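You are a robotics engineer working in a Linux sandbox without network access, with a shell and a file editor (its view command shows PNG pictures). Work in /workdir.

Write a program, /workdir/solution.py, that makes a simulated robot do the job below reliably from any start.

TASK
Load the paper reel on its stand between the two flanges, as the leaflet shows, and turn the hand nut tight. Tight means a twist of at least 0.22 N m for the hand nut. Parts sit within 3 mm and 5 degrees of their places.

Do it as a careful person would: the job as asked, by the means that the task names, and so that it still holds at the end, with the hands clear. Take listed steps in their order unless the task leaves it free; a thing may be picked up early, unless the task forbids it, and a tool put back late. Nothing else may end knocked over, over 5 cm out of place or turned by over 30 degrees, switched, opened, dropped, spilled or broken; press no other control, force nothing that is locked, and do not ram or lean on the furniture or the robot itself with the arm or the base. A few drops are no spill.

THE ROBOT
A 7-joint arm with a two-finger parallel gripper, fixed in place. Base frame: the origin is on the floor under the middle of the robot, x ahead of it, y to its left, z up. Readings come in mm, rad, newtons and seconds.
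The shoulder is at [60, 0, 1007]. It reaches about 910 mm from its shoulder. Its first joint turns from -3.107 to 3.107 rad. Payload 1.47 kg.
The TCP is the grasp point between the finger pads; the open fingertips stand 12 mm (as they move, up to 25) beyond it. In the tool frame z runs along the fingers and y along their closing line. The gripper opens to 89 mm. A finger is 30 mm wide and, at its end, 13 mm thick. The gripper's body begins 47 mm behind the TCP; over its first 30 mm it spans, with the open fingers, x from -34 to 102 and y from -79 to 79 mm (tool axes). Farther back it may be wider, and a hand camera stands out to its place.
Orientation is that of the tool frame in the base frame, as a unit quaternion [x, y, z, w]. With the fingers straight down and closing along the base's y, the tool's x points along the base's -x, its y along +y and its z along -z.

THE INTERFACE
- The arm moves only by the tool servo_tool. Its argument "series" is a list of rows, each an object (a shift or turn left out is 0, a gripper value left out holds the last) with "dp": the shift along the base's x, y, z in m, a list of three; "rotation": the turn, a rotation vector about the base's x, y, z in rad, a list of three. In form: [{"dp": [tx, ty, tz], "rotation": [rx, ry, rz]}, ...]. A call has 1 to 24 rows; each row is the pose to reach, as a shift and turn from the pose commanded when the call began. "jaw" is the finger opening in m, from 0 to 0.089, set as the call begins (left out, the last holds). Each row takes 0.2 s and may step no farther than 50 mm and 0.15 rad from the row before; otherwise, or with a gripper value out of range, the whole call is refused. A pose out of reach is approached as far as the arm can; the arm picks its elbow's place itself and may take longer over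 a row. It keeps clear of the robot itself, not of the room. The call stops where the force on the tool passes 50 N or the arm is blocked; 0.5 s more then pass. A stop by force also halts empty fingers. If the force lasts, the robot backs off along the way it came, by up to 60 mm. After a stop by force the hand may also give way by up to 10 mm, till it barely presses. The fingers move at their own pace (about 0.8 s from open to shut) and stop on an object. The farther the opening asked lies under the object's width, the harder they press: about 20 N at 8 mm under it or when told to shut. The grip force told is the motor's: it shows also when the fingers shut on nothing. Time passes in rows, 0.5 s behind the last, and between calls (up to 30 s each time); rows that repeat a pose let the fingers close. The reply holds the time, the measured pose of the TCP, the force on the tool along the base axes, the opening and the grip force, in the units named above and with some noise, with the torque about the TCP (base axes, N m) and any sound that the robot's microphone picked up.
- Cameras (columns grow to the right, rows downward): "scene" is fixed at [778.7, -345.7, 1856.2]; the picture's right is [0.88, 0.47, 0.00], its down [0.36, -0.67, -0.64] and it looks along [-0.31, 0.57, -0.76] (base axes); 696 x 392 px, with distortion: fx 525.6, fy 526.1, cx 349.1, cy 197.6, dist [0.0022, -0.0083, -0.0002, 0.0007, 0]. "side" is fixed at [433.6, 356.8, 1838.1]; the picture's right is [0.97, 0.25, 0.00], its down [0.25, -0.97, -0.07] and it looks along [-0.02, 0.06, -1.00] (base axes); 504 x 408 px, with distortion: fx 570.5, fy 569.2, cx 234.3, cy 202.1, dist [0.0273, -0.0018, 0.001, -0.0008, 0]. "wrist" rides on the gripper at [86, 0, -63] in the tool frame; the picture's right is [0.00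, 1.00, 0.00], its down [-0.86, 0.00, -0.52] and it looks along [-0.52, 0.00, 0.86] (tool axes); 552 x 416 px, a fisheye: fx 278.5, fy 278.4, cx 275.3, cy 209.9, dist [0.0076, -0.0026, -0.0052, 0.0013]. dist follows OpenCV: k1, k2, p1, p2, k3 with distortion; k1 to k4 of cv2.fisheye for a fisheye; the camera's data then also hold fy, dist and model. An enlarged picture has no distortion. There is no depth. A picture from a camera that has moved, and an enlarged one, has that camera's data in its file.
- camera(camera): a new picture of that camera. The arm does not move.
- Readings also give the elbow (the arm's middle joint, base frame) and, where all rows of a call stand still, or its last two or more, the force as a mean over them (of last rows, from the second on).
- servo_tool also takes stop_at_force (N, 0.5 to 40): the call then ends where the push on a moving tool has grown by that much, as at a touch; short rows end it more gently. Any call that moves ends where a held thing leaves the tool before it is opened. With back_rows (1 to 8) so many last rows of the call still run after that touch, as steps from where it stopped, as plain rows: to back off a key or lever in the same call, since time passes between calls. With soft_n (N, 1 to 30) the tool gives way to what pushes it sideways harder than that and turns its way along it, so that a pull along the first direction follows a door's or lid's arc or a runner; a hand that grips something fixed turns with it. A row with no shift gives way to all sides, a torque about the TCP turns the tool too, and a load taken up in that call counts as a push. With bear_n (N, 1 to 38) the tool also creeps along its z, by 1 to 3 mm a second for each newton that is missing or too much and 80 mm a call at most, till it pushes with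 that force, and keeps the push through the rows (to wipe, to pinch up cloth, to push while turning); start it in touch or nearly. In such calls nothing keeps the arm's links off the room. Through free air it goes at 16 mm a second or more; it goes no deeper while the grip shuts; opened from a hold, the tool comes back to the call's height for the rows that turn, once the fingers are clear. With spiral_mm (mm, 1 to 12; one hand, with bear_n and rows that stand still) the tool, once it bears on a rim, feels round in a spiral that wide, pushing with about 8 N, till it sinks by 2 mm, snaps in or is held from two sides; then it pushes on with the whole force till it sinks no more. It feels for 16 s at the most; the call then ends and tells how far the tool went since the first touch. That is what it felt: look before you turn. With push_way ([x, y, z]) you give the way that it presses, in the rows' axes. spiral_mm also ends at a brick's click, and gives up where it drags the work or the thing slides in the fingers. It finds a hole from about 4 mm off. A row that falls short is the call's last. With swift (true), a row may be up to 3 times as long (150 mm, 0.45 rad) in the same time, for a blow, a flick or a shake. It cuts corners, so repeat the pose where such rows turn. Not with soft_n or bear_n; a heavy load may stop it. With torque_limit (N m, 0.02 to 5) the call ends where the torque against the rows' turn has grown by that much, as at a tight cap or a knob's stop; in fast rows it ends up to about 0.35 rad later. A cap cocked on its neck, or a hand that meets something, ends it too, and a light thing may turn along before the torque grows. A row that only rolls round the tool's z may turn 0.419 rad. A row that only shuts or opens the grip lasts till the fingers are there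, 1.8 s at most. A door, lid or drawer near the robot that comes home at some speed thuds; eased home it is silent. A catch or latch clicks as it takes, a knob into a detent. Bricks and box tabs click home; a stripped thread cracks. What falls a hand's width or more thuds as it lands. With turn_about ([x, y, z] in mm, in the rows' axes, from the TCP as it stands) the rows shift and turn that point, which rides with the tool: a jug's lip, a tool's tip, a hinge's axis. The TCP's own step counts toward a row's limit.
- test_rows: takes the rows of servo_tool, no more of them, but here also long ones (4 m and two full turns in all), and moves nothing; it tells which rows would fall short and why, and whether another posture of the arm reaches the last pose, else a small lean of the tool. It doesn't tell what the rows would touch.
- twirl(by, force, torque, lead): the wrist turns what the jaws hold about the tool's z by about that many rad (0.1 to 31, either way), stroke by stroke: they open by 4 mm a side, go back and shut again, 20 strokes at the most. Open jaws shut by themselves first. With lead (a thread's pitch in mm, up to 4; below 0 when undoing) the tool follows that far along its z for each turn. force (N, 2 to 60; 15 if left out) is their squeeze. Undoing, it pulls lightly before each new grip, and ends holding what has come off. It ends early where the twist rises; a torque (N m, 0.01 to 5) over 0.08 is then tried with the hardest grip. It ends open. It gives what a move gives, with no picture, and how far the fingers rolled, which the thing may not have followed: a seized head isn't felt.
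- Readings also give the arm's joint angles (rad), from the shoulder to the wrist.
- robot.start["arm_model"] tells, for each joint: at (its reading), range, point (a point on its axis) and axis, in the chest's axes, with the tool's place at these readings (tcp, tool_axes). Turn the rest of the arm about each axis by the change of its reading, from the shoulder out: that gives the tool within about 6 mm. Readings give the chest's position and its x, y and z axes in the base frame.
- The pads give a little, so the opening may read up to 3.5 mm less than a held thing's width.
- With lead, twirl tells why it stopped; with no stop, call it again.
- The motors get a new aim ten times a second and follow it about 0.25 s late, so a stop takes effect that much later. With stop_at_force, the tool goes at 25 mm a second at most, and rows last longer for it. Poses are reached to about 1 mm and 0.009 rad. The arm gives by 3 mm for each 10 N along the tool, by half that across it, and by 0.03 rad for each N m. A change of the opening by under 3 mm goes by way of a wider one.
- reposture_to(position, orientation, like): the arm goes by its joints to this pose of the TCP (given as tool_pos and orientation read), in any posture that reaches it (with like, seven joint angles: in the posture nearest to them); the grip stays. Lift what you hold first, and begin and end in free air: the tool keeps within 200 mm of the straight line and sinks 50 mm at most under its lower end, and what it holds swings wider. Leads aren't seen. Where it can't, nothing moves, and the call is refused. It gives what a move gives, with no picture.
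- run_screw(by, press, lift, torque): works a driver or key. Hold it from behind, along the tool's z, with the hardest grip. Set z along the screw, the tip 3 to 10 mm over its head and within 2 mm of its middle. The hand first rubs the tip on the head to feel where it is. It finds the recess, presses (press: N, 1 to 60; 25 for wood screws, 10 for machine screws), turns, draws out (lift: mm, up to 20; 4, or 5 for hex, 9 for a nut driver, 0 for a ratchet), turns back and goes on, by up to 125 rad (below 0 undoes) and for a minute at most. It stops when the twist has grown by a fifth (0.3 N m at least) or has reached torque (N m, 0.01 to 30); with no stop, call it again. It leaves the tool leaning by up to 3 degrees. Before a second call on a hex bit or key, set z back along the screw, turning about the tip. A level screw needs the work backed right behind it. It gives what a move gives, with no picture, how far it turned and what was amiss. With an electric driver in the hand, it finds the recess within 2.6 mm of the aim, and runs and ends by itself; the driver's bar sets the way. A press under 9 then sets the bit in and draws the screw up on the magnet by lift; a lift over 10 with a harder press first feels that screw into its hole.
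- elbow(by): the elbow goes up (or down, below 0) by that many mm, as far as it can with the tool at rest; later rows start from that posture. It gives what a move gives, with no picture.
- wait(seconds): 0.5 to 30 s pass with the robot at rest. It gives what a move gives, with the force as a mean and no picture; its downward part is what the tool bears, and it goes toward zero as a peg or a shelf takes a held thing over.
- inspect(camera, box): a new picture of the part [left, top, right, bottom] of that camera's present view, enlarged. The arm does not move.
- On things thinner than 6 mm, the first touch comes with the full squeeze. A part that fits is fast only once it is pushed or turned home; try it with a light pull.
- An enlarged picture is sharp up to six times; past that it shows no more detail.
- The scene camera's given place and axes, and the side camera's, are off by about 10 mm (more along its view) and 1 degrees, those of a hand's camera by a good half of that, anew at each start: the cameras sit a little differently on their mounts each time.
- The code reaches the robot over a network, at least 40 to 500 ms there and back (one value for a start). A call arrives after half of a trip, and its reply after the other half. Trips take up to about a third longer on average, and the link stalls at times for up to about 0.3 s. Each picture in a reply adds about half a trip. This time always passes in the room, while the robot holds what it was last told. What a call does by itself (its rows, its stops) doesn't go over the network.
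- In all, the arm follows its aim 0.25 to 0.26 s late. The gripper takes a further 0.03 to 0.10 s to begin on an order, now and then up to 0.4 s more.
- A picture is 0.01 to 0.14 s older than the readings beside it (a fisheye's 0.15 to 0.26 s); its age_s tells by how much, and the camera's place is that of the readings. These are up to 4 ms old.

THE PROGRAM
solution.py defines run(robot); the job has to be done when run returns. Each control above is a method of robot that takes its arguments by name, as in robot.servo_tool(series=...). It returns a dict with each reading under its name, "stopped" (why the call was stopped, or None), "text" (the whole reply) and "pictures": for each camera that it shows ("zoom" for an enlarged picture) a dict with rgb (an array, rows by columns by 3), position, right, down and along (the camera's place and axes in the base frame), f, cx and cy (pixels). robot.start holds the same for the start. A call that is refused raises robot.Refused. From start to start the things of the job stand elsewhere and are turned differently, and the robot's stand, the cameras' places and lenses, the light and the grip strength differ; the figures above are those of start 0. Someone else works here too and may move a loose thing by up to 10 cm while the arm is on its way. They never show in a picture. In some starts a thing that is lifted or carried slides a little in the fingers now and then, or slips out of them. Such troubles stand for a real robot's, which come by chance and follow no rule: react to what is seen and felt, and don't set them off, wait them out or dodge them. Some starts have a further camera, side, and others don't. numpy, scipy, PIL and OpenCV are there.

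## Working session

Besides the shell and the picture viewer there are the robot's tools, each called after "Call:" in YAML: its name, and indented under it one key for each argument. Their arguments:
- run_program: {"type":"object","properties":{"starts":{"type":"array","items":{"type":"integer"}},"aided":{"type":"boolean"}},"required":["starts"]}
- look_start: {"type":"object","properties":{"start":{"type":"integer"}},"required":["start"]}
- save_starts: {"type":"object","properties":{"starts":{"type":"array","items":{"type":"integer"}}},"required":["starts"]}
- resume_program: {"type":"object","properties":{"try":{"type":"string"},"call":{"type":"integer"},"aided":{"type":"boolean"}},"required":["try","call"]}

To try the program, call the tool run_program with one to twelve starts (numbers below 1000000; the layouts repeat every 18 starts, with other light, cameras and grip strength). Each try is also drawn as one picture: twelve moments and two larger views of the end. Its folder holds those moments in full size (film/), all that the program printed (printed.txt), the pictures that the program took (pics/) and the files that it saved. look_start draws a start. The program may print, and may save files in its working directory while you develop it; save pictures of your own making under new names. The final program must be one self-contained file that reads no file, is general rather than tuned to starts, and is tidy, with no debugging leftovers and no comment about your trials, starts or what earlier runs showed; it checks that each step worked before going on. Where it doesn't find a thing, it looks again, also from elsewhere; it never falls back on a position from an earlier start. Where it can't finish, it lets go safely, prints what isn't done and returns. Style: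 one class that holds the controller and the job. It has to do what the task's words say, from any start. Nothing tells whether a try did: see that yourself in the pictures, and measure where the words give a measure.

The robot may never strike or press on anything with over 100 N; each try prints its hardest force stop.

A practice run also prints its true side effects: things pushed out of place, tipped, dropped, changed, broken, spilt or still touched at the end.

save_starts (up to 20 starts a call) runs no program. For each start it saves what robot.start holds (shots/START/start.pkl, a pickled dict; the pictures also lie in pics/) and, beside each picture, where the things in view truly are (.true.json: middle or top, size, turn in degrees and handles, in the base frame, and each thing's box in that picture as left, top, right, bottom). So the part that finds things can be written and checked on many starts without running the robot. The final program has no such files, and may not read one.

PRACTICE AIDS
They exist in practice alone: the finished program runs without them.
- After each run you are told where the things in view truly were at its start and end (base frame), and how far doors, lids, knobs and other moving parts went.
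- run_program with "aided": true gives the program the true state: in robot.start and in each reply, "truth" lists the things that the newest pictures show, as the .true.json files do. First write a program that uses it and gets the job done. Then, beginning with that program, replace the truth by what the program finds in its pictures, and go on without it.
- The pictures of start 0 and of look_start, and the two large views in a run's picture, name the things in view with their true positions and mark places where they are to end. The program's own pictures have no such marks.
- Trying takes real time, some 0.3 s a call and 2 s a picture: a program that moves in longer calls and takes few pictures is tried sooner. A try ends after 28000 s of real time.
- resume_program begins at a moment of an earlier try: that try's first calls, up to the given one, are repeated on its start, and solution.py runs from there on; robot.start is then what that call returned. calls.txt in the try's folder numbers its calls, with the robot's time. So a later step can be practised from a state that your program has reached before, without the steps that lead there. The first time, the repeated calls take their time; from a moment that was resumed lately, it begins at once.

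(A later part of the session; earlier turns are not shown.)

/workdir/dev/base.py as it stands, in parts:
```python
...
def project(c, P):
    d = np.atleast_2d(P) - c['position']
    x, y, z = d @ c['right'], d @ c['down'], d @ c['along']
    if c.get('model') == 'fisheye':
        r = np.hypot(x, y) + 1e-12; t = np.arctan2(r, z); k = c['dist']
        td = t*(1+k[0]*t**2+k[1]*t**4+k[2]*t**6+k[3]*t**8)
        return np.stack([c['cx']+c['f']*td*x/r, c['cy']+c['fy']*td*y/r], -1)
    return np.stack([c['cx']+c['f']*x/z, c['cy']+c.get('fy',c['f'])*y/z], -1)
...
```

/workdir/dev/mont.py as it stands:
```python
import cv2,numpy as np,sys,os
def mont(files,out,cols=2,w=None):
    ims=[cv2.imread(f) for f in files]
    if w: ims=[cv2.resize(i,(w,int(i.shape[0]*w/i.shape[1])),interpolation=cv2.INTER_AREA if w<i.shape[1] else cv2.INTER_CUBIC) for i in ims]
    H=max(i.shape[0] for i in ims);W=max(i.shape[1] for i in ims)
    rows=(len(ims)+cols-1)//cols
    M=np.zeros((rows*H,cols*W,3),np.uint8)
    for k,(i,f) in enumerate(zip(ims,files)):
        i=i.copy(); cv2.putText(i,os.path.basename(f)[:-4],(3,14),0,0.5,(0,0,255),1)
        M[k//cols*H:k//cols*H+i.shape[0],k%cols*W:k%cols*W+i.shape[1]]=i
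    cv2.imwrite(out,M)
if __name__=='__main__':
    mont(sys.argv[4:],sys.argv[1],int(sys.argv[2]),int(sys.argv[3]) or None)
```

View /tmp/a.png

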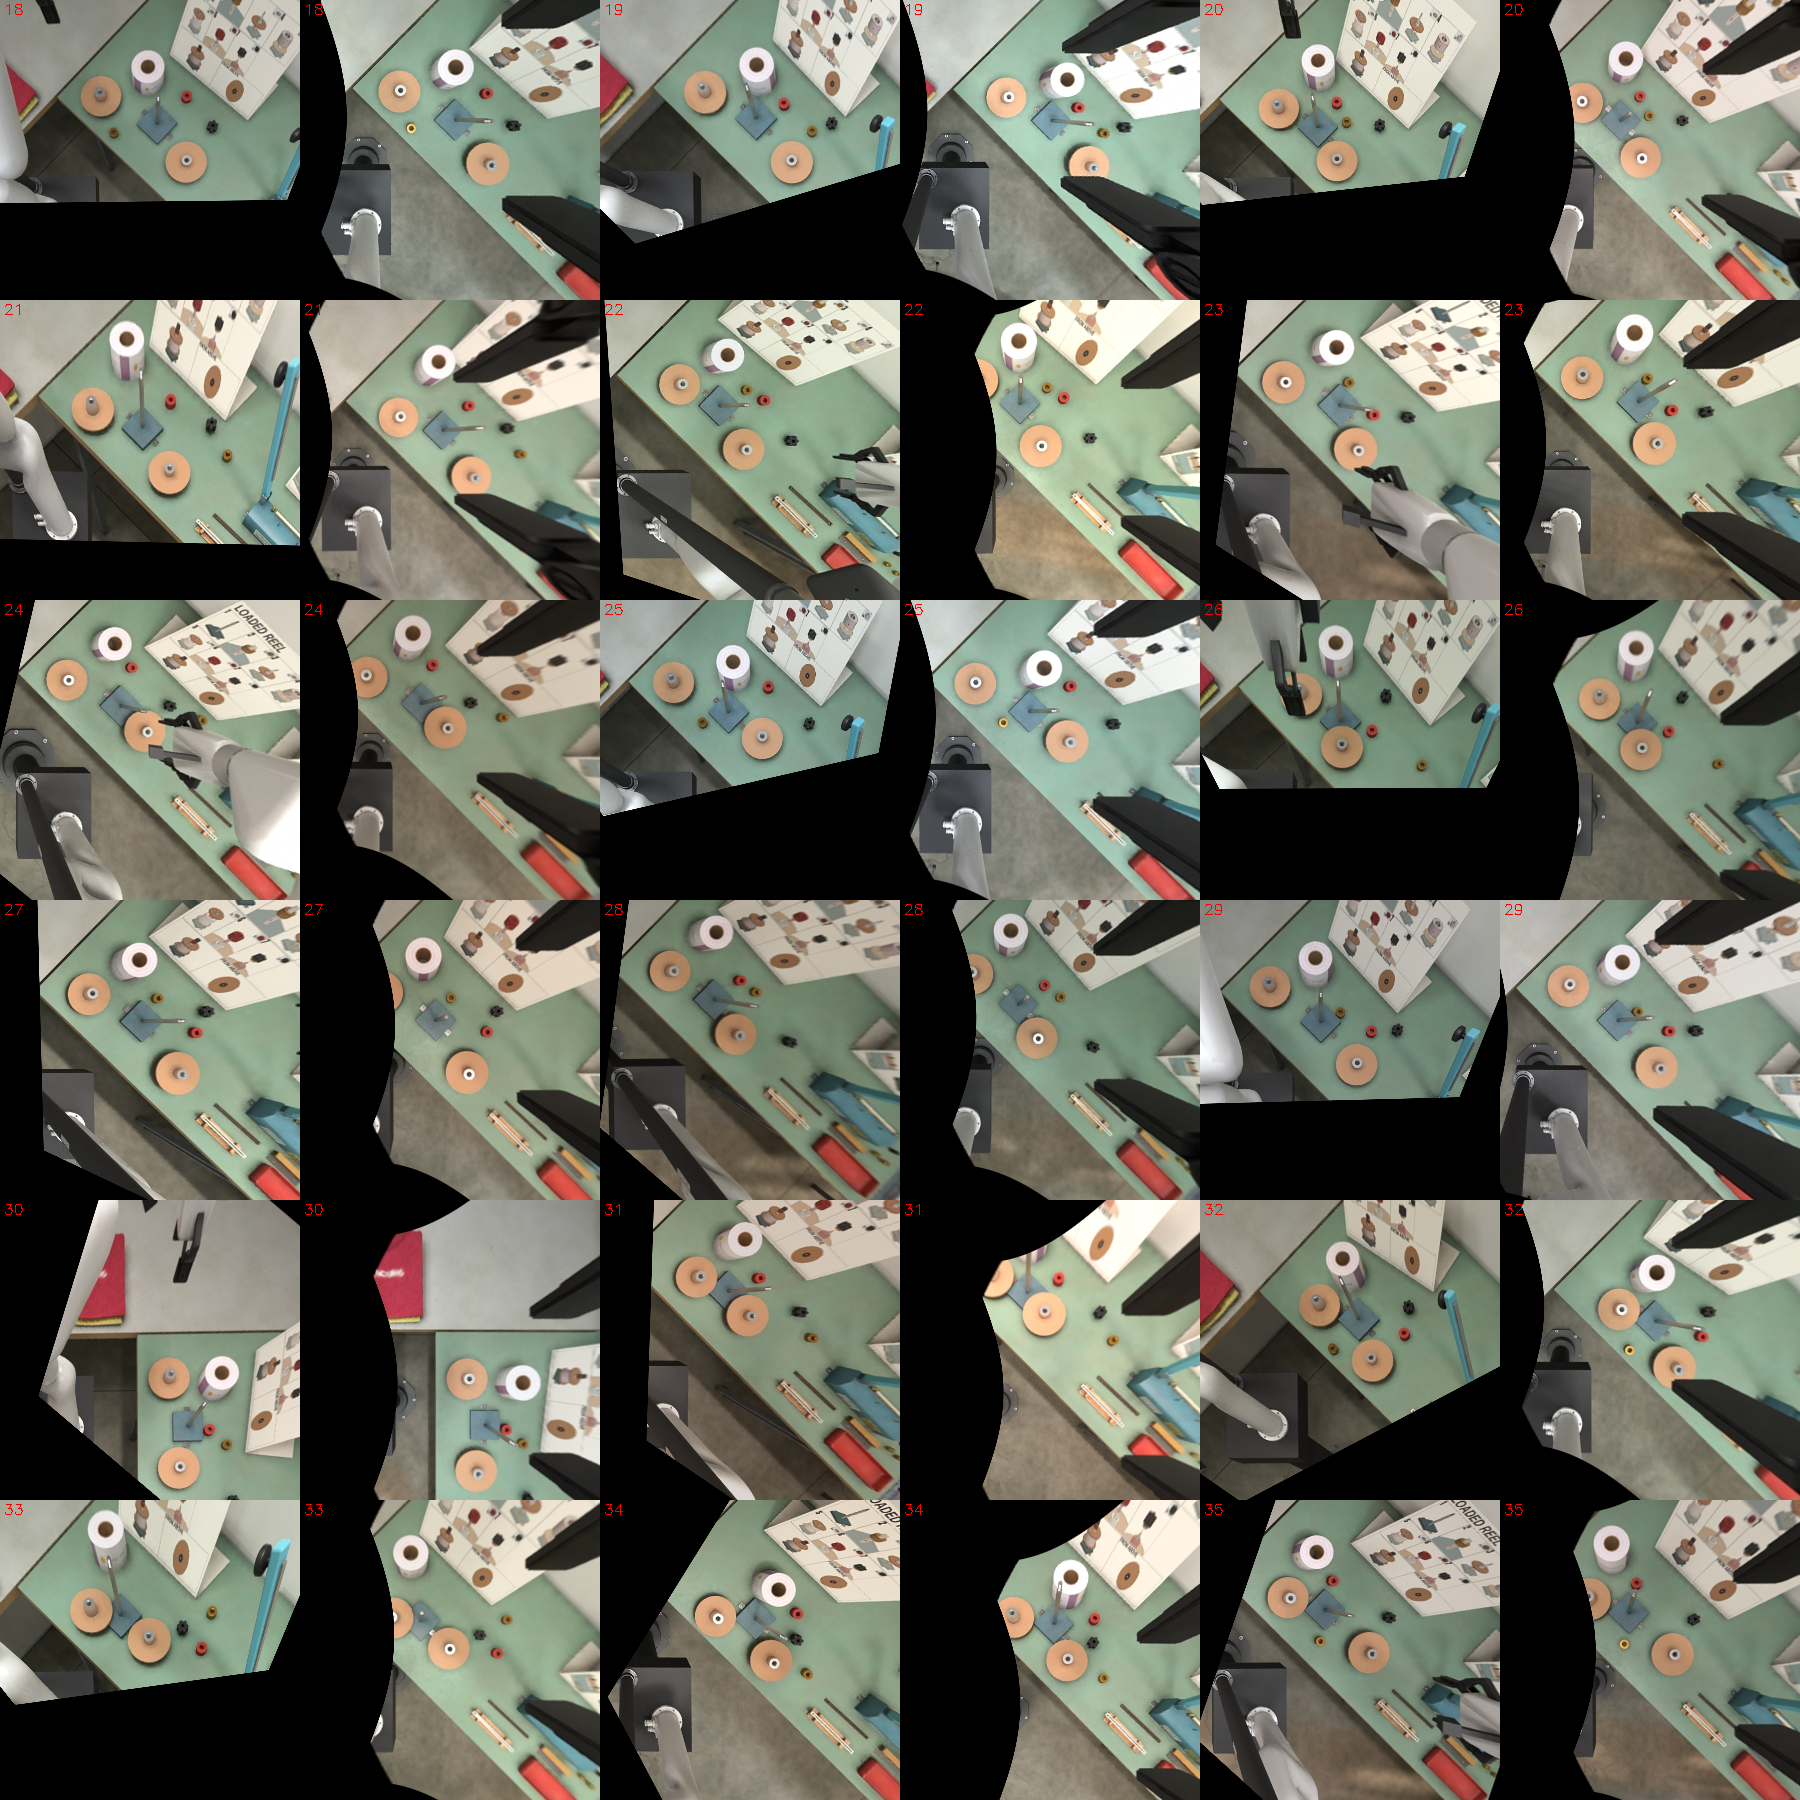

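```bash
cd /workdir; cat > /tmp/col.py <<'E'
import sys; sys.path.insert(0,'/workdir/dev')
from base import *
import json
np.set_printoptions(suppress=True,precision=2,linewidth=200)
from collections import defaultdict
D=defaultdict(list)
def feat(rgb):
    l=np.log(rgb.astype(np.float32)+8); return np.stack([l[...,0]-l[...,1],l[...,2]-l[...,1],l.mean(-1)],-1)
def samp(c,C,r,z):
    a=np.linspace(0,6.28,40); u=project(c,np.stack([C[0]+r*np.cos(a),C[1]+r*np.sin(a),0*a+z],1)).round().astype(int)
    h,w=c['rgb'].shape[:2]
    if u.min()<0 or u[:,0].max()>=w or u[:,1].max()>=h: return None
    return np.median(feat(c['rgb'][u[:,1],u[:,0]]),0)
for s in range(38):
    d=pickle.load(open(f'shots/{s}/start.pkl','rb'))
    for k,c in d['pictures'].items():
        T=json.load(open(f'shots/{s}/pics/000_{k}.true.json'))['things']
        b=[samp(c,t['centre'],t['size'][0]/2+25,740) for t in T if t['size'][0]<170]; b=[x for x in b if x is not None]
        if len(b)<3: continue
        b=np.median(b,0); D['bench',k].append(b)
        for t in T:
            n=t['name'].split()[-1]
            if n not in('flange','reel','bush','collar','nut'): print(t); continue
            x,y,X,Y=t['box']; 
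            C=np.array(t['centre']); u=project(c,C)[0]; sh=np.array([(x+X)/2,(y+Y)/2])-u
            c2=dict(c,cx=c['cx']+sh[0],cy=c['cy']+sh[1])
            v=samp(c2,C,*{'flange':(55,763),'reel':(48,800),'bush':(14,752),'collar':(15,754),'nut':(13,760)}[n])
            if v is not None: D[n,k].append(v-b)
for k in sorted(D):
    a=np.array(D[k]); print(k,len(a),'a',np.percentile(a[:,0],[0,10,50,90,100]),'b',np.percentile(a[:,1],[0,10,50,90,100]),'L',np.percentile(a[:,2],[0,10,50,90,100]))
E
python3 /tmp/col.py | grep -v "new element"
```

```text
('bench', 'scene') 38 a [-0.2  -0.18 -0.14 -0.1  -0.07] b [-0.22 -0.2  -0.16 -0.12 -0.1 ] L [4.8  4.85 4.98 5.05 5.12]
('bench', 'side') 38 a [-0.21 -0.17 -0.13 -0.05 -0.03] b [-0.26 -0.19 -0.15 -0.12 -0.08] L [4.74 4.81 4.96 5.08 5.52]
('bench', 'wrist') 38 a [-0.18 -0.17 -0.13 -0.08 -0.01] b [-0.23 -0.19 -0.16 -0.11 -0.09] L [4.86 4.91 5.06 5.16 5.25]
('bush', 'scene') 38 a [0.35 0.38 0.43 0.46 0.48] b [-0.59 -0.57 -0.5  -0.45 -0.41] L [-0.57 -0.51 -0.4  -0.31 -0.12]
('bush', 'side') 38 a [0.03 0.19 0.4  0.44 0.46] b [-0.59 -0.57 -0.48 -0.29 -0.  ] L [-0.37 -0.3  -0.03  0.32  0.44]
('bush', 'wrist') 38 a [0.12 0.35 0.41 0.45 0.47] b [-0.6  -0.57 -0.52 -0.38 -0.12] L [-0.46 -0.42 -0.34  0.03  0.44]
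('collar', 'scene') 38 a [0.93 0.96 1.02 1.08 1.1 ] b [0.03 0.04 0.05 0.06 0.07] L [-0.42 -0.38 -0.35 -0.29 -0.27]
('collar', 'side') 38 a [0.5  0.8  0.94 1.   1.02] b [0.03 0.05 0.06 0.08 0.08] L [-0.36 -0.34 -0.27 -0.2  -0.16]
('collar', 'wrist') 38 a [0.58 0.96 1.01 1.06 1.1 ] b [0.02 0.03 0.03 0.05 0.06] L [-0.47 -0.39 -0.36 -0.31 -0.25]
('flange', 'scene') 76 a [0.37 0.38 0.4  0.42 0.44] b [-0.13 -0.12 -0.11 -0.1  -0.06] L [0.01 0.06 0.12 0.18 0.24]
('flange', 'side') 76 a [0.03 0.35 0.38 0.4  0.42] b [-0.15 -0.12 -0.1  -0.09  0.03] L [-0.1   0.05  0.11  0.17  0.2 ]
('flange', 'wrist') 62 a [0.25 0.37 0.39 0.4  0.41] b [-0.13 -0.12 -0.11 -0.09 -0.07] L [-0.38  0.06  0.12  0.17  0.21]
('nut', 'scene') 38 a [0.13 0.14 0.16 0.17 0.18] b [0.1  0.11 0.12 0.13 0.15] L [-0.98 -0.95 -0.88 -0.81 -0.78]
('nut', 'side') 38 a [0.11 0.14 0.15 0.16 0.17] b [0.08 0.11 0.12 0.13 0.14] L [-0.9  -0.82 -0.77 -0.37 -0.31]
('nut', 'wrist') 38 a [0.08 0.11 0.15 0.16 0.18] b [0.06 0.08 0.11 0.12 0.14] L [-1.05 -0.93 -0.89 -0.8  -0.79]
('reel', 'scene') 38 a [0.12 0.14 0.19 0.21 0.22] b [0.11 0.14 0.16 0.17 0.18] L [0.41 0.47 0.51 0.56 0.58]
('reel', 'side') 38 a [0.03 0.13 0.18 0.2  0.22] b [0.12 0.14 0.15 0.16 0.17] L [0.05 0.43 0.49 0.54 0.59]
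('reel', 'wrist') 35 a [0.1  0.12 0.17 0.2  0.2 ] b [0.09 0.12 0.16 0.17 0.2 ] L [0.39 0.41 0.47 0.51 0.54]
```

```bash
cd /workdir; ls; ls dev runs; cat dev/base.py; cat dev/geo.py; cat solution.py
```

```text
dev
pics
runs
shots
solution.py
start0
dev:
base.py
geo.py
mont.py

runs:
002_start1
003_start1
004_start14
005_start14
006_start14
007_start14
008_start0
008_start14
009_start0
010_start0
import numpy as np, cv2, pickle, os, time
from scipy.spatial.transform import Rotation as Rot

def down(yaw, tilt=0.0):
    """tool rotation: fingers down, camera looks toward heading yaw"""
    return Rot.from_euler('z', yaw) * Rot.from_quat([0,1,0,0]) * Rot.from_euler('y', tilt)

class Dev:
    def __init__(s, robot):
        s.robot = robot; s.r = robot.start; s.log = []
        s.log.append(('start', s.r))
    @property
    def p(s): return np.array(s.r['tool_pos'], float)
    @property
    def R(s): return Rot.from_quat(s.r['orientation'])
    def go(s, p, R=None, step=40., hold=1, name='', **kw):
        R = s.R if R is None else R
        dp = np.array(p, float) - s.p; rv = (R * s.R.inv()).as_rotvec()
        n = int(max(1, np.ceil(np.linalg.norm(dp)/step), np.ceil(np.linalg.norm(rv)/0.14)))
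        if n + hold > 24:
            s.go(s.p + dp/2, Rot.from_rotvec(rv/2)*s.R, step, 0, **kw)
            return s.go(p, R, step, hold, name, **kw)
        rows = [dict(dp=list(dp*min(1,(i+1)/n)/1000), rotation=list(rv*min(1,(i+1)/n))) for i in range(n+hold)]
        s.r = s.robot.servo_tool(series=rows, **kw)
        s.log.append((name, s.r))
        print(name, 't', s.r['t'], 'pos', s.r['tool_pos'], 'err', np.round(s.p-p,1), np.round((s.R*R.inv()).as_rotvec(),4), 'F', s.r['force'], 'T', s.r['ft_torque'], 'w', s.r['gripper_width'], s.r['gripper_force'], s.r['stopped'], list(s.r.get('pictures',{})))
        return s.r
    def cam(s, name, cam='wrist'):
        r = s.robot.camera(camera=cam); s.log.append((name, r))
        cv2.imwrite(name+'.png', r['pictures'][cam]['rgb'][:,:,::-1]); return r
    def zoom(s, name, cam, box):
        r = s.robot.inspect(camera=cam, box=[int(b) for b in box]); s.log.append((name, r))
        cv2.imwrite(name+'.png', r['pictures']['zoom']['rgb'][:,:,::-1]); return r
    def save(s):
        pickle.dump(s.log, open('log.pkl','wb'))

def project(c, P):
    d = np.atleast_2d(P) - c['position']
    x, y, z = d @ c['right'], d @ c['down'], d @ c['along']
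    if c.get('model') == 'fisheye':
        r = np.hypot(x, y) + 1e-12; t = np.arctan2(r, z); k = c['dist']
        td = t*(1+k[0]*t**2+k[1]*t**4+k[2]*t**6+k[3]*t**8)
        return np.stack([c['cx']+c['f']*td*x/r, c['cy']+c['fy']*td*y/r], -1)
    return np.stack([c['cx']+c['f']*x/z, c['cy']+c.get('fy',c['f'])*y/z], -1)
def boxat(c, P, half):
    u = project(c, P)[0]; h, w = c['rgb'].shape[:2]
    return [max(0,u[0]-half*w/h), max(0,u[1]-half), min(w,u[0]+half*w/h), min(h,u[1]+half)]

def truth(d, name, tilt=None):
    for t in d.robot.start['truth']:
        if name in t['name'] and (tilt is None or t['tilt']==tilt): return np.array(t['centre']), np.radians(t['yaw'])
def show(d, name, key=''):
    r = d.cam(name); d.cam(name+'_s','scene')
    print('   truth', [(t['name'],t['centre'],t['tilt']) for t in d.log[-1][1]['truth'] if key in t['name']], )
def snd(d):
    for k,v in d.r.items():
        if k not in ('stopped','text','t','tool_pos','orientation','force','ft_torque','gripper_width','gripper_force','joint angles','elbow','chest position','chest axes','truth','pictures',"joints allow a turn about the tool's z of"): print('      *',k,v)
import sys; sys.path.insert(0,'/workdir/dev')
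from base import *
from scipy.optimize import least_squares
np.set_printoptions(suppress=True,precision=2,linewidth=200)
def fix(c,m):
    A=np.stack([c['right'],c['down'],c['along']],1); A=Rot.from_matrix(A).as_matrix()
    B=A@Rot.from_rotvec(np.array(m[3:6])/100).as_matrix(); o=dict(c); o['position']=c['position']+A@m[:3]
    o['right'],o['down'],o['along']=B.T; return o
def ring(C,r,n=90):
    a=np.linspace(0,2*np.pi,n,endpoint=False); return C+r*np.stack([np.cos(a),np.sin(a),0*a],1)
def edges(c,C,r,w,n=90):
    im=c.setdefault('fl',cv2.GaussianBlur(c['rgb'].astype(np.float32),(0,0),0.8))
    u=project(c,ring(C,r,n)); t=np.roll(u,-1,0)-np.roll(u,1,0); t/=np.linalg.norm(t,axis=1)[:,None]; N=np.stack([t[:,1],-t[:,0]],1)
    s=np.arange(-w,w+.01,.25); q=(u[:,None]+s[None,:,None]*N[:,None]).astype(np.float32)
    pr=cv2.remap(im,q[...,0],q[...,1],cv2.INTER_CUBIC); g=np.linalg.norm(pr[:,4:]-pr[:,:-4],axis=2); k=g.argmax(1)
    h,ww=im.shape[:2]; ok=(q.min((1,2))>1)&(q[...,0].max(1)<ww-2)&(q[...,1].max(1)<h-2)&(k>0)&(k<g.shape[1]-1)&(g.max(1)>6)
    return u+s[2:-2][k][:,None]*N,N,ok
log=pickle.load(open('/workdir/runs/005_start14/log.pkl','rb'))
V={n:list(r['pictures'].values())[0] for n,r in log if n[:2] in('w_','z_')}
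if __name__=='__main__':
    # rings: name -> (object, z, r)
    O={'flange0':[268,469.],'flange180':[481,242.],'reel0':[382,600.],'bush0':[314,304.],'collar0':[605,358.],'nut0':[623,458.]}
    G=[('flange0',760,82),('flange0',782,20.5),('flange180',766,82),('flange180',782,19),('reel0',800,64),('reel0',800,28.3),('bush0',754,17.7),('bush0',754,9.7),('collar0',756,9.7)]
    names=list(O); x=np.r_[np.zeros(6),np.ravel([O[n] for n in names]),np.ravel([g[1:] for g in G])]
    x0=x.copy()
    def un(x,j): 
        i=names.index(G[j][0]); return np.r_[x[6+2*i:8+2*i],x[18+2*j]],x[19+2*j]
    for it,w in enumerate((25,20,14,10,6,4,3,2,2)):
        D=[]
        for j,g in enumerate(G):
            if it<3 and g[2]<60: continue
            for n,c in V.items():
                if n.startswith('z_'+g[0]+'_') or (n[0]=='w' and g[2]>60 and it>=0 and n.startswith('w_'+g[0]+'_')):
                    C,r=un(x,j); q,N,ok=edges(fix(c,x),C,r,w if n[0]=='z' else max(2,w/2)); D.append((j,n,q,N,ok))
        def res(x,split=False):
            o=[((project(fix(V[n],x),ring(*un(x,j)))-q)*N).sum(1)[ok] for j,n,q,N,ok in D]
            return o if split else np.concatenate(o+[(x-x0)*0.03])
        x=least_squares(res,x,loss='cauchy',f_scale=max(0.4,w/8)).x
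        print(w,x[:6])
    for (j,n,q,N,ok),r in zip(D,res(x,True)): print(G[j],n,ok.sum(),np.median(r).round(2),np.median(abs(r)).round(2))
    print(x[6:18].reshape(-1,2)-x0[6:18].reshape(-1,2)); print(x[18:].reshape(-1,2)); np.save('/tmp/m14.npy',x)
import numpy as np, cv2, pickle, os, time
from scipy.spatial.transform import Rotation as Rot

def down(yaw, tilt=0.0):
    """tool rotation: fingers down, camera looks toward heading yaw"""
    return Rot.from_euler('z', yaw) * Rot.from_quat([0,1,0,0]) * Rot.from_euler('y', tilt)

class Dev:
    def __init__(s, robot):
        s.robot = robot; s.r = robot.start; s.log = []
        s.log.append(('start', s.r))
    @property
    def p(s): return np.array(s.r['tool_pos'], float)
    @property
    def R(s): return Rot.from_quat(s.r['orientation'])
    def go(s, p, R=None, step=40., hold=1, name='', **kw):
        R = s.R if R is None else R
        dp = np.array(p, float) - s.p; rv = (R * s.R.inv()).as_rotvec()
        n = int(max(1, np.ceil(np.linalg.norm(dp)/step), np.ceil(np.linalg.norm(rv)/0.14)))
        if n + hold > 24:
            s.go(s.p + dp/2, Rot.from_rotvec(rv/2)*s.R, step, 0, **kw)
            return s.go(p, R, step, hold, name, **kw)
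        rows = [dict(dp=list(dp*min(1,(i+1)/n)/1000), rotation=list(rv*min(1,(i+1)/n))) for i in range(n+hold)]
        s.r = s.robot.servo_tool(series=rows, **kw)
        s.log.append((name, s.r))
        print(name, 't', s.r['t'], 'pos', s.r['tool_pos'], 'err', np.round(s.p-p,1), np.round((s.R*R.inv()).as_rotvec(),4), 'F', s.r['force'], 'T', s.r['ft_torque'], 'w', s.r['gripper_width'], s.r['gripper_force'], s.r['stopped'], list(s.r.get('pictures',{})))
        return s.r
    def cam(s, name, cam='wrist'):
        r = s.robot.camera(camera=cam); s.log.append((name, r))
        cv2.imwrite(name+'.png', r['pictures'][cam]['rgb'][:,:,::-1]); return r
    def zoom(s, name, cam, box):
        r = s.robot.inspect(camera=cam, box=[int(b) for b in box]); s.log.append((name, r))
        cv2.imwrite(name+'.png', r['pictures']['zoom']['rgb'][:,:,::-1]); return r
    def save(s):
        pickle.dump(s.log, open('log.pkl','wb'))

def project(c, P):
    d = np.atleast_2d(P) - c['position']
    x, y, z = d @ c['right'], d @ c['down'], d @ c['along']
    if c.get('model') == 'fisheye':
        r = np.hypot(x, y) + 1e-12; t = np.arctan2(r, z); k = c['dist']
        td = t*(1+k[0]*t**2+k[1]*t**4+k[2]*t**6+k[3]*t**8)
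        return np.stack([c['cx']+c['f']*td*x/r, c['cy']+c['fy']*td*y/r], -1)
    return np.stack([c['cx']+c['f']*x/z, c['cy']+c.get('fy',c['f'])*y/z], -1)
def boxat(c, P, half):
    u = project(c, P)[0]; h, w = c['rgb'].shape[:2]
    return [max(0,u[0]-half*w/h), max(0,u[1]-half), min(w,u[0]+half*w/h), min(h,u[1]+half)]

def truth(d, name, tilt=None):
    for t in d.robot.start['truth']:
        if name in t['name'] and (tilt is None or t['tilt']==tilt): return np.array(t['centre']), np.radians(t['yaw'])
def show(d, name, key=''):
    r = d.cam(name); d.cam(name+'_s','scene')
    print('   truth', [(t['name'],t['centre'],t['tilt']) for t in d.log[-1][1]['truth'] if key in t['name']], )
def snd(d):
    for k,v in d.r.items():
        if k not in ('stopped','text','t','tool_pos','orientation','force','ft_torque','gripper_width','gripper_force','joint angles','elbow','chest position','chest axes','truth','pictures',"joints allow a turn about the tool's z of"): print('      *',k,v)
import io, contextlib
def run(robot):
    d = Dev(robot)
    def go(*a, **k):
        with contextlib.redirect_stdout(io.StringIO()): d.go(*a, **k)
    def fl(up=False):
        r = robot.camera(camera='wrist'); return [t for t in r['truth'] if 'flange' in t['name'] and (t['tilt']>90)==up][0]
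    C,_ = truth(d,'flange',180); R=down(-2.0)
    go([C[0],C[1],1000], R); go([C[0],C[1],880], R, jaw=0.06); C=fl(True)['centre']
    go([C[0],C[1],880], R);  go([C[0],C[1],801], R, hold=2, step=10,stop_at_force=5)
    go(d.p, R, jaw=0.037, hold=5)
    for k in range(8):
        d.r=robot.servo_tool(series=[dict(dp=[0,0,-0.0015])]*4); print('push',d.r['tool_pos'],d.r.get('mean force'),d.r['gripper_width'],d.r['gripper_force'])
        if d.r['force'][2]>28: break
    go(d.p+[0,0,3], R, jaw=0.06, hold=3); go([C[0],C[1],1000], R)
    C0,_ = truth(d,'flange',0)
    Y0 = np.arctan2(C0[1],C0[0]-60)-np.pi
    go([C0[0],C0[1],1000], down(Y0), name='home'); t=fl()
    for tilt in (0,0.35,0.7):
        for rel in np.arange(0,26,3.2):
            C = np.array(t['centre']); y=np.radians(t['yaw']-rel); y+=np.round((Y0-y)/(2*np.pi/14))*2*np.pi/14; R = down(y,tilt)
            low = -R.apply([-13,0,24])[2]+1 if tilt else 25
            P = np.array([C[0],C[1],0]) - R.apply([-7 if tilt else 0,0,17]); P[2] = 760+low
            go(P+[0,0,25], R, hold=2, jaw=0.056)
            go(P+[0,0,5], R, hold=2, step=10)
            go(P-[0,0,6], R, hold=0, step=1.5, stop_at_force=2.5); zt=d.p[2]
            d.r=robot.servo_tool(series=[dict(dp=[0,0,0])]*5,jaw=0.0); w0=d.r['gripper_width']; f0=d.r['mean force'][2]; g=d.r['gripper_force']; z=d.p[2]
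            go(d.p+[0,0,6], R, step=2, hold=3); w1=d.r['gripper_width']; f1=d.r['mean force'][2]
            a=R.apply([0,1,0])*0.01; b=np.cross(a,[0,0,1])
            rows=[dict(dp=list(v)) for v in (a,a,0*a,0*a,b,b,0*a,0*a)*2]
            d.r=robot.servo_tool(series=rows); w2=d.r['gripper_width']
            Q=P+C0-C; Q[2]=d.p[2]
            go(Q,R,step=3)
            if w2>w0-1: go(d.p+[0,0,-6], R, step=3, hold=0, stop_at_force=4)
            go(d.p, R, jaw=0.066, hold=2)
            go(d.p+[0,0,25], R)
            y0=t['yaw']; t=fl()
            print(tilt, 'rel', round(rel), 'z',round(zt-P[2],1),round(z-P[2],1),'w',w0,'g',g,'f',f0,f1,'dw',round(w1-w0,1),round(w2-w0,1),t['centre'],t['yaw']-y0)
```

```bash
cd /workdir; ls shots/0 shots/0/pics; cat shots/0/pics/*scene.true.json | head -80; ls start0/pics; cat start0/pics/000_wrist.json
```

```text
shots/0:
pics
start.pkl

shots/0/pics:
000_scene.json
000_scene.png
000_scene.true.json
000_side.json
000_side.png
000_side.true.json
000_wrist.json
000_wrist.png
000_wrist.true.json
{"time_s": 0.0, "things": [{"name": "bronze bush", "centre": [243.0, 387.0, 747.0], "size": [38.0, 36.0, 14.0], "yaw": -139.0, "tilt": 0, "foot_top_z": [740.0, 754.0], "box": [294, 197, 309, 211]}, {"name": "hardboard flange", "centre": [195.0, 532.0, 761.0], "size": [164.0, 164.0, 42.0], "yaw": -41.0, "tilt": 0, "foot_top_z": [740.0, 782.0], "box": [285, 140, 341, 183]}, {"name": "paper reel", "centre": [387.0, 609.0, 770.0], "size": [128.0, 128.0, 60.0], "yaw": 121.0, "tilt": 0, "foot_top_z": [740.0, 800.0], "box": [362, 140, 408, 188]}, {"name": "hardboard flange", "centre": [533.0, 251.0, 761.0], "size": [164.0, 164.0, 42.0], "yaw": -55.0, "tilt": 180, "foot_top_z": [740.0, 782.0], "box": [341, 253, 409, 314]}, {"name": "brake collar", "centre":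 [544.0, 526.0, 748.0], "size": [42.0, 40.0, 16.0], "yaw": 60.0, "tilt": 0, "foot_top_z": [740.0, 756.0], "box": [415, 201, 431, 216]}, {"name": "hand nut", "centre": [644.0, 397.0, 752.0], "size": [45.0, 41.0, 24.0], "yaw": 133.0, "tilt": 0, "foot_top_z": [740.0, 764.0], "box": [431, 248, 449, 266]}]}000_scene.json
000_scene.png
000_side.json
000_side.png
000_wrist.json
000_wrist.png
{"position": [68.5, 334.7, 1161.1], "right": [0.0004, 1.0, 0.0009], "down": [0.8561, -0.0008, 0.5168], "along": [0.5168, 0.0006, -0.8561], "f": 278.5, "cx": 275.3, "cy": 209.9, "fy": 278.4, "dist": [0.0076, -0.0026, -0.0052, 0.0013], "model": "fisheye", "age_s": 0.191}
```

View /workdir/start0/pics/000_scene.png

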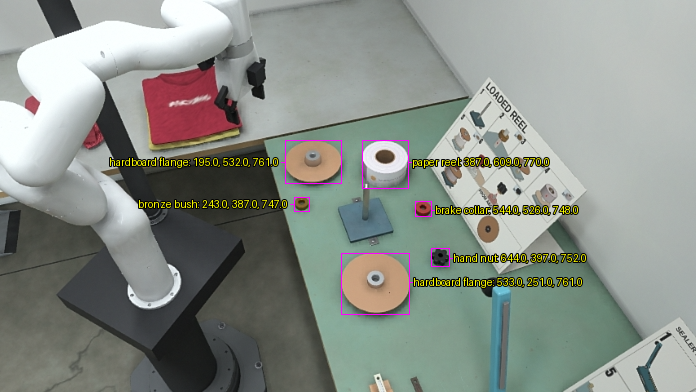

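```bash
cd /workdir; python3 dev/mont.py /tmp/m1.png 4 480 $(for i in 0 1 2 3 4 5 6 7 8 9 10 11 12 13 14 15 16 17; do echo shots/$i/pics/000_scene.png; done); python3 dev/mont.py /tmp/m2.png 5 380 $(for i in 0 1 2 3 4 5 6 7 8 9 10 11 12 13 14 15 16 17; do echo shots/$i/pics/000_wrist.png; done); python3 - <<'E'
import json,pickle,numpy as np,glob
for i in range(18):
    s=pickle.load(open(f'shots/{i}/start.pkl','rb'))
    t=json.load(open(f'shots/{i}/pics/000_scene.true.json'))['things']
    print(i,s['tool_pos'],s['chest position'],list(s['pictures']),[(x['name'].split()[1][:3],x['centre'][:2]) for x in t])
print(s.keys()); print(s['arm_model'])
E
```

```text
0 [155.0, 335.6, 1097.3] [0.1, -0.1, 1007.0] ['scene', 'wrist', 'side'] [('bus', [243.0, 387.0]), ('fla', [195.0, 532.0]), ('ree', [387.0, 609.0]), ('fla', [533.0, 251.0]), ('col', [544.0, 526.0]), ('nut', [644.0, 397.0])]
1 [87.2, 373.8, 1111.7] [0.1, 0.2, 1006.9] ['scene', 'wrist', 'side'] [('bus', [643.0, 368.0]), ('fla', [224.0, 514.0]), ('ree', [436.0, 579.0]), ('fla', [563.0, 237.0]), ('col', [532.0, 476.0]), ('nut', [721.0, 395.0])]
2 [200.8, 368.7, 1136.0] [-0.1, 0.0, 1006.9] ['scene', 'wrist', 'side'] [('bus', [398.0, 439.0]), ('fla', [122.0, 491.0]), ('ree', [289.0, 644.0]), ('fla', [358.0, 268.0]), ('col', [359.0, 520.0]), ('nut', [533.0, 419.0])]
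3 [318.9, 335.3, 1179.0] [-0.0, 0.0, 1007.0] ['scene', 'wrist', 'side'] [('bus', [724.0, 281.0]), ('fla', [192.0, 439.0]), ('ree', [330.0, 643.0]), ('fla', [489.0, 193.0]), ('col', [497.0, 489.0]), ('nut', [657.0, 392.0])]
4 [364.0, 390.8, 1097.8] [-0.1, -0.0, 1007.0] ['scene', 'wrist', 'side'] [('bus', [390.0, 554.0]), ('fla', [111.0, 578.0]), ('ree', [275.0, 688.0]), ('fla', [360.0, 316.0]), ('col', [458.0, 512.0]), ('nut', [561.0, 348.0])]
5 [294.2, 127.1, 1182.7] [-0.1, -0.0, 1007.1] ['scene', 'wrist', 'side'] [('bus', [385.0, 582.0]), ('fla', [125.0, 580.0]), ('ree', [302.0, 710.0]), ('fla', [401.0, 325.0]), ('col', [481.0, 456.0]), ('nut', [611.0, 448.0])]
6 [54.9, 459.3, 1181.4] [-0.1, -0.2, 1007.2] ['scene', 'wrist', 'side'] [('bus', [608.0, 434.0]), ('fla', [57.0, 595.0]), ('ree', [227.0, 736.0]), ('fla', [366.0, 394.0]), ('col', [324.0, 647.0]), ('nut', [474.0, 492.0])]
7 [24.9, 508.7, 1122.3] [-0.1, -0.0, 1007.1] ['scene', 'wrist', 'side'] [('bus', [208.0, 412.0]), ('fla', [95.0, 566.0]), ('ree', [339.0, 611.0]), ('fla', [452.0, 340.0]), ('col', [477.0, 557.0]), ('nut', [642.0, 406.0])]
8 [360.6, 201.0, 1177.3] [0.0, -0.1, 1006.8] ['scene', 'wrist', 'side'] [('bus', [683.0, 255.0]), ('fla', [194.0, 509.0]), ('ree', [330.0, 664.0]), ('fla', [360.0, 304.0]), ('col', [478.0, 385.0]), ('nut', [530.0, 522.0])]
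9 [290.5, 414.1, 1125.2] [-0.0, -0.1, 1007.1] ['scene', 'wrist', 'side'] [('bus', [412.0, 510.0]), ('fla', [138.0, 529.0]), ('ree', [298.0, 647.0]), ('fla', [467.0, 218.0]), ('col', [555.0, 373.0]), ('nut', [592.0, 455.0])]
10 [120.7, 411.9, 1145.0] [-0.2, -0.1, 1007.0] ['scene', 'wrist', 'side'] [('bus', [454.0, 520.0]), ('fla', [91.0, 611.0]), ('ree', [241.0, 757.0]), ('fla', [350.0, 354.0]), ('col', [387.0, 569.0]), ('nut', [583.0, 315.0])]
11 [469.8, 253.7, 1089.4] [0.0, -0.1, 1006.9] ['scene', 'wrist', 'side'] [('bus', [358.0, 456.0]), ('fla', [74.0, 554.0]), ('ree', [258.0, 628.0]), ('fla', [422.0, 237.0]), ('col', [485.0, 379.0]), ('nut', [587.0, 382.0]), ('ele', [573.0, -28.0])]
12 [386.2, -255.0, 1081.6] [-0.1, 0.0, 1007.0] ['scene', 'wrist', 'side'] [('bus', [701.0, -77.0]), ('fla', [467.0, 188.0]), ('ree', [653.0, 172.0]), ('fla', [501.0, -176.0]), ('col', [630.0, -18.0]), ('nut', [719.0, -304.0]), ('ele', [435.0, -525.0])]
13 [117.3, 412.2, 1105.0] [-0.1, 0.3, 1007.0] ['scene', 'wrist', 'side'] [('bus', [655.0, 337.0]), ('fla', [178.0, 582.0]), ('ree', [326.0, 718.0]), ('fla', [377.0, 428.0]), ('col', [438.0, 579.0]), ('nut', [598.0, 443.0])]
14 [289.9, 413.7, 1132.8] [0.1, 0.0, 1007.0] ['scene', 'wrist', 'side'] [('bus', [314.0, 304.0]), ('fla', [268.0, 469.0]), ('ree', [382.0, 600.0]), ('fla', [481.0, 242.0]), ('col', [605.0, 358.0]), ('nut', [623.0, 458.0])]
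15 [364.3, 97.2, 1098.0] [-0.0, -0.1, 1006.9] ['scene', 'wrist', 'side'] [('bus', [635.0, 424.0]), ('fla', [169.0, 430.0]), ('ree', [243.0, 660.0]), ('fla', [391.0, 308.0]), ('col', [594.0, 287.0]), ('nut', [520.0, 361.0]), ('ele', [573.0, -28.0])]
16 [381.6, 88.4, 1114.3] [-0.1, -0.1, 1007.1] ['scene', 'wrist', 'side'] [('bus', [627.0, 197.0]), ('fla', [256.0, 435.0]), ('ree', [475.0, 553.0]), ('fla', [471.0, 262.0]), ('col', [587.0, 442.0]), ('nut', [579.0, 340.0])]
17 [144.7, 398.0, 1091.3] [-0.0, 0.2, 1007.0] ['scene', 'wrist', 'side'] [('bus', [295.0, 329.0]), ('fla', [160.0, 506.0]), ('ree', [249.0, 683.0]), ('fla', [480.0, 288.0]), ('col', [345.0, 573.0]), ('nut', [570.0, 425.0])]
dict_keys(['stopped', 'text', 't', 'tool_pos', 'orientation', 'force', 'ft_torque', 'gripper_width', 'gripper_force', 'joint angles', 'elbow', 'chest position', 'chest axes', 'pictures', 'arm_model'])
{'at': [1.35752, -0.23928, 0.00314, 1.93592, 0.0007, 1.44496, -1.78146], 'range': [[-3.05433, 3.05433], [-2.02458, 2.05949], [-3.05433, 3.05433], [-0.05236, 3.15905], [-3.05433, 3.05433], [-1.65806, 3.10669], [-3.05433, 3.05433]], 'point': [[60.0, 0.0, 0.0], [60.0, 0.0, 0.0], [45.3, -67.9, 284.6], [55.9, -18.0, 297.1], [128.8, 323.8, 331.0], [128.8, 323.8, 331.0], [144.7, 398.2, 234.0]], 'axis': [[0.0, 0.0, 1.0], [-0.9773, 0.2117, 0.0], [-0.0502, -0.2317, 0.9715], [-0.978, 0.2087, -0.0007], [0.2071, 0.9702, -0.1254], [-0.978, 0.2088, -0.0001], [0.0001, 0.0, -1.0]], 'slides': [False, False, False, False, False, False, False], 'tcp': [144.7, 398.2, 84.2], 'tool_axes': [[-1.0, -0.0004, -0.0001], [-0.0004, 1.0, 0.0], [0.0001, 0.0, -1.0]]}
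```

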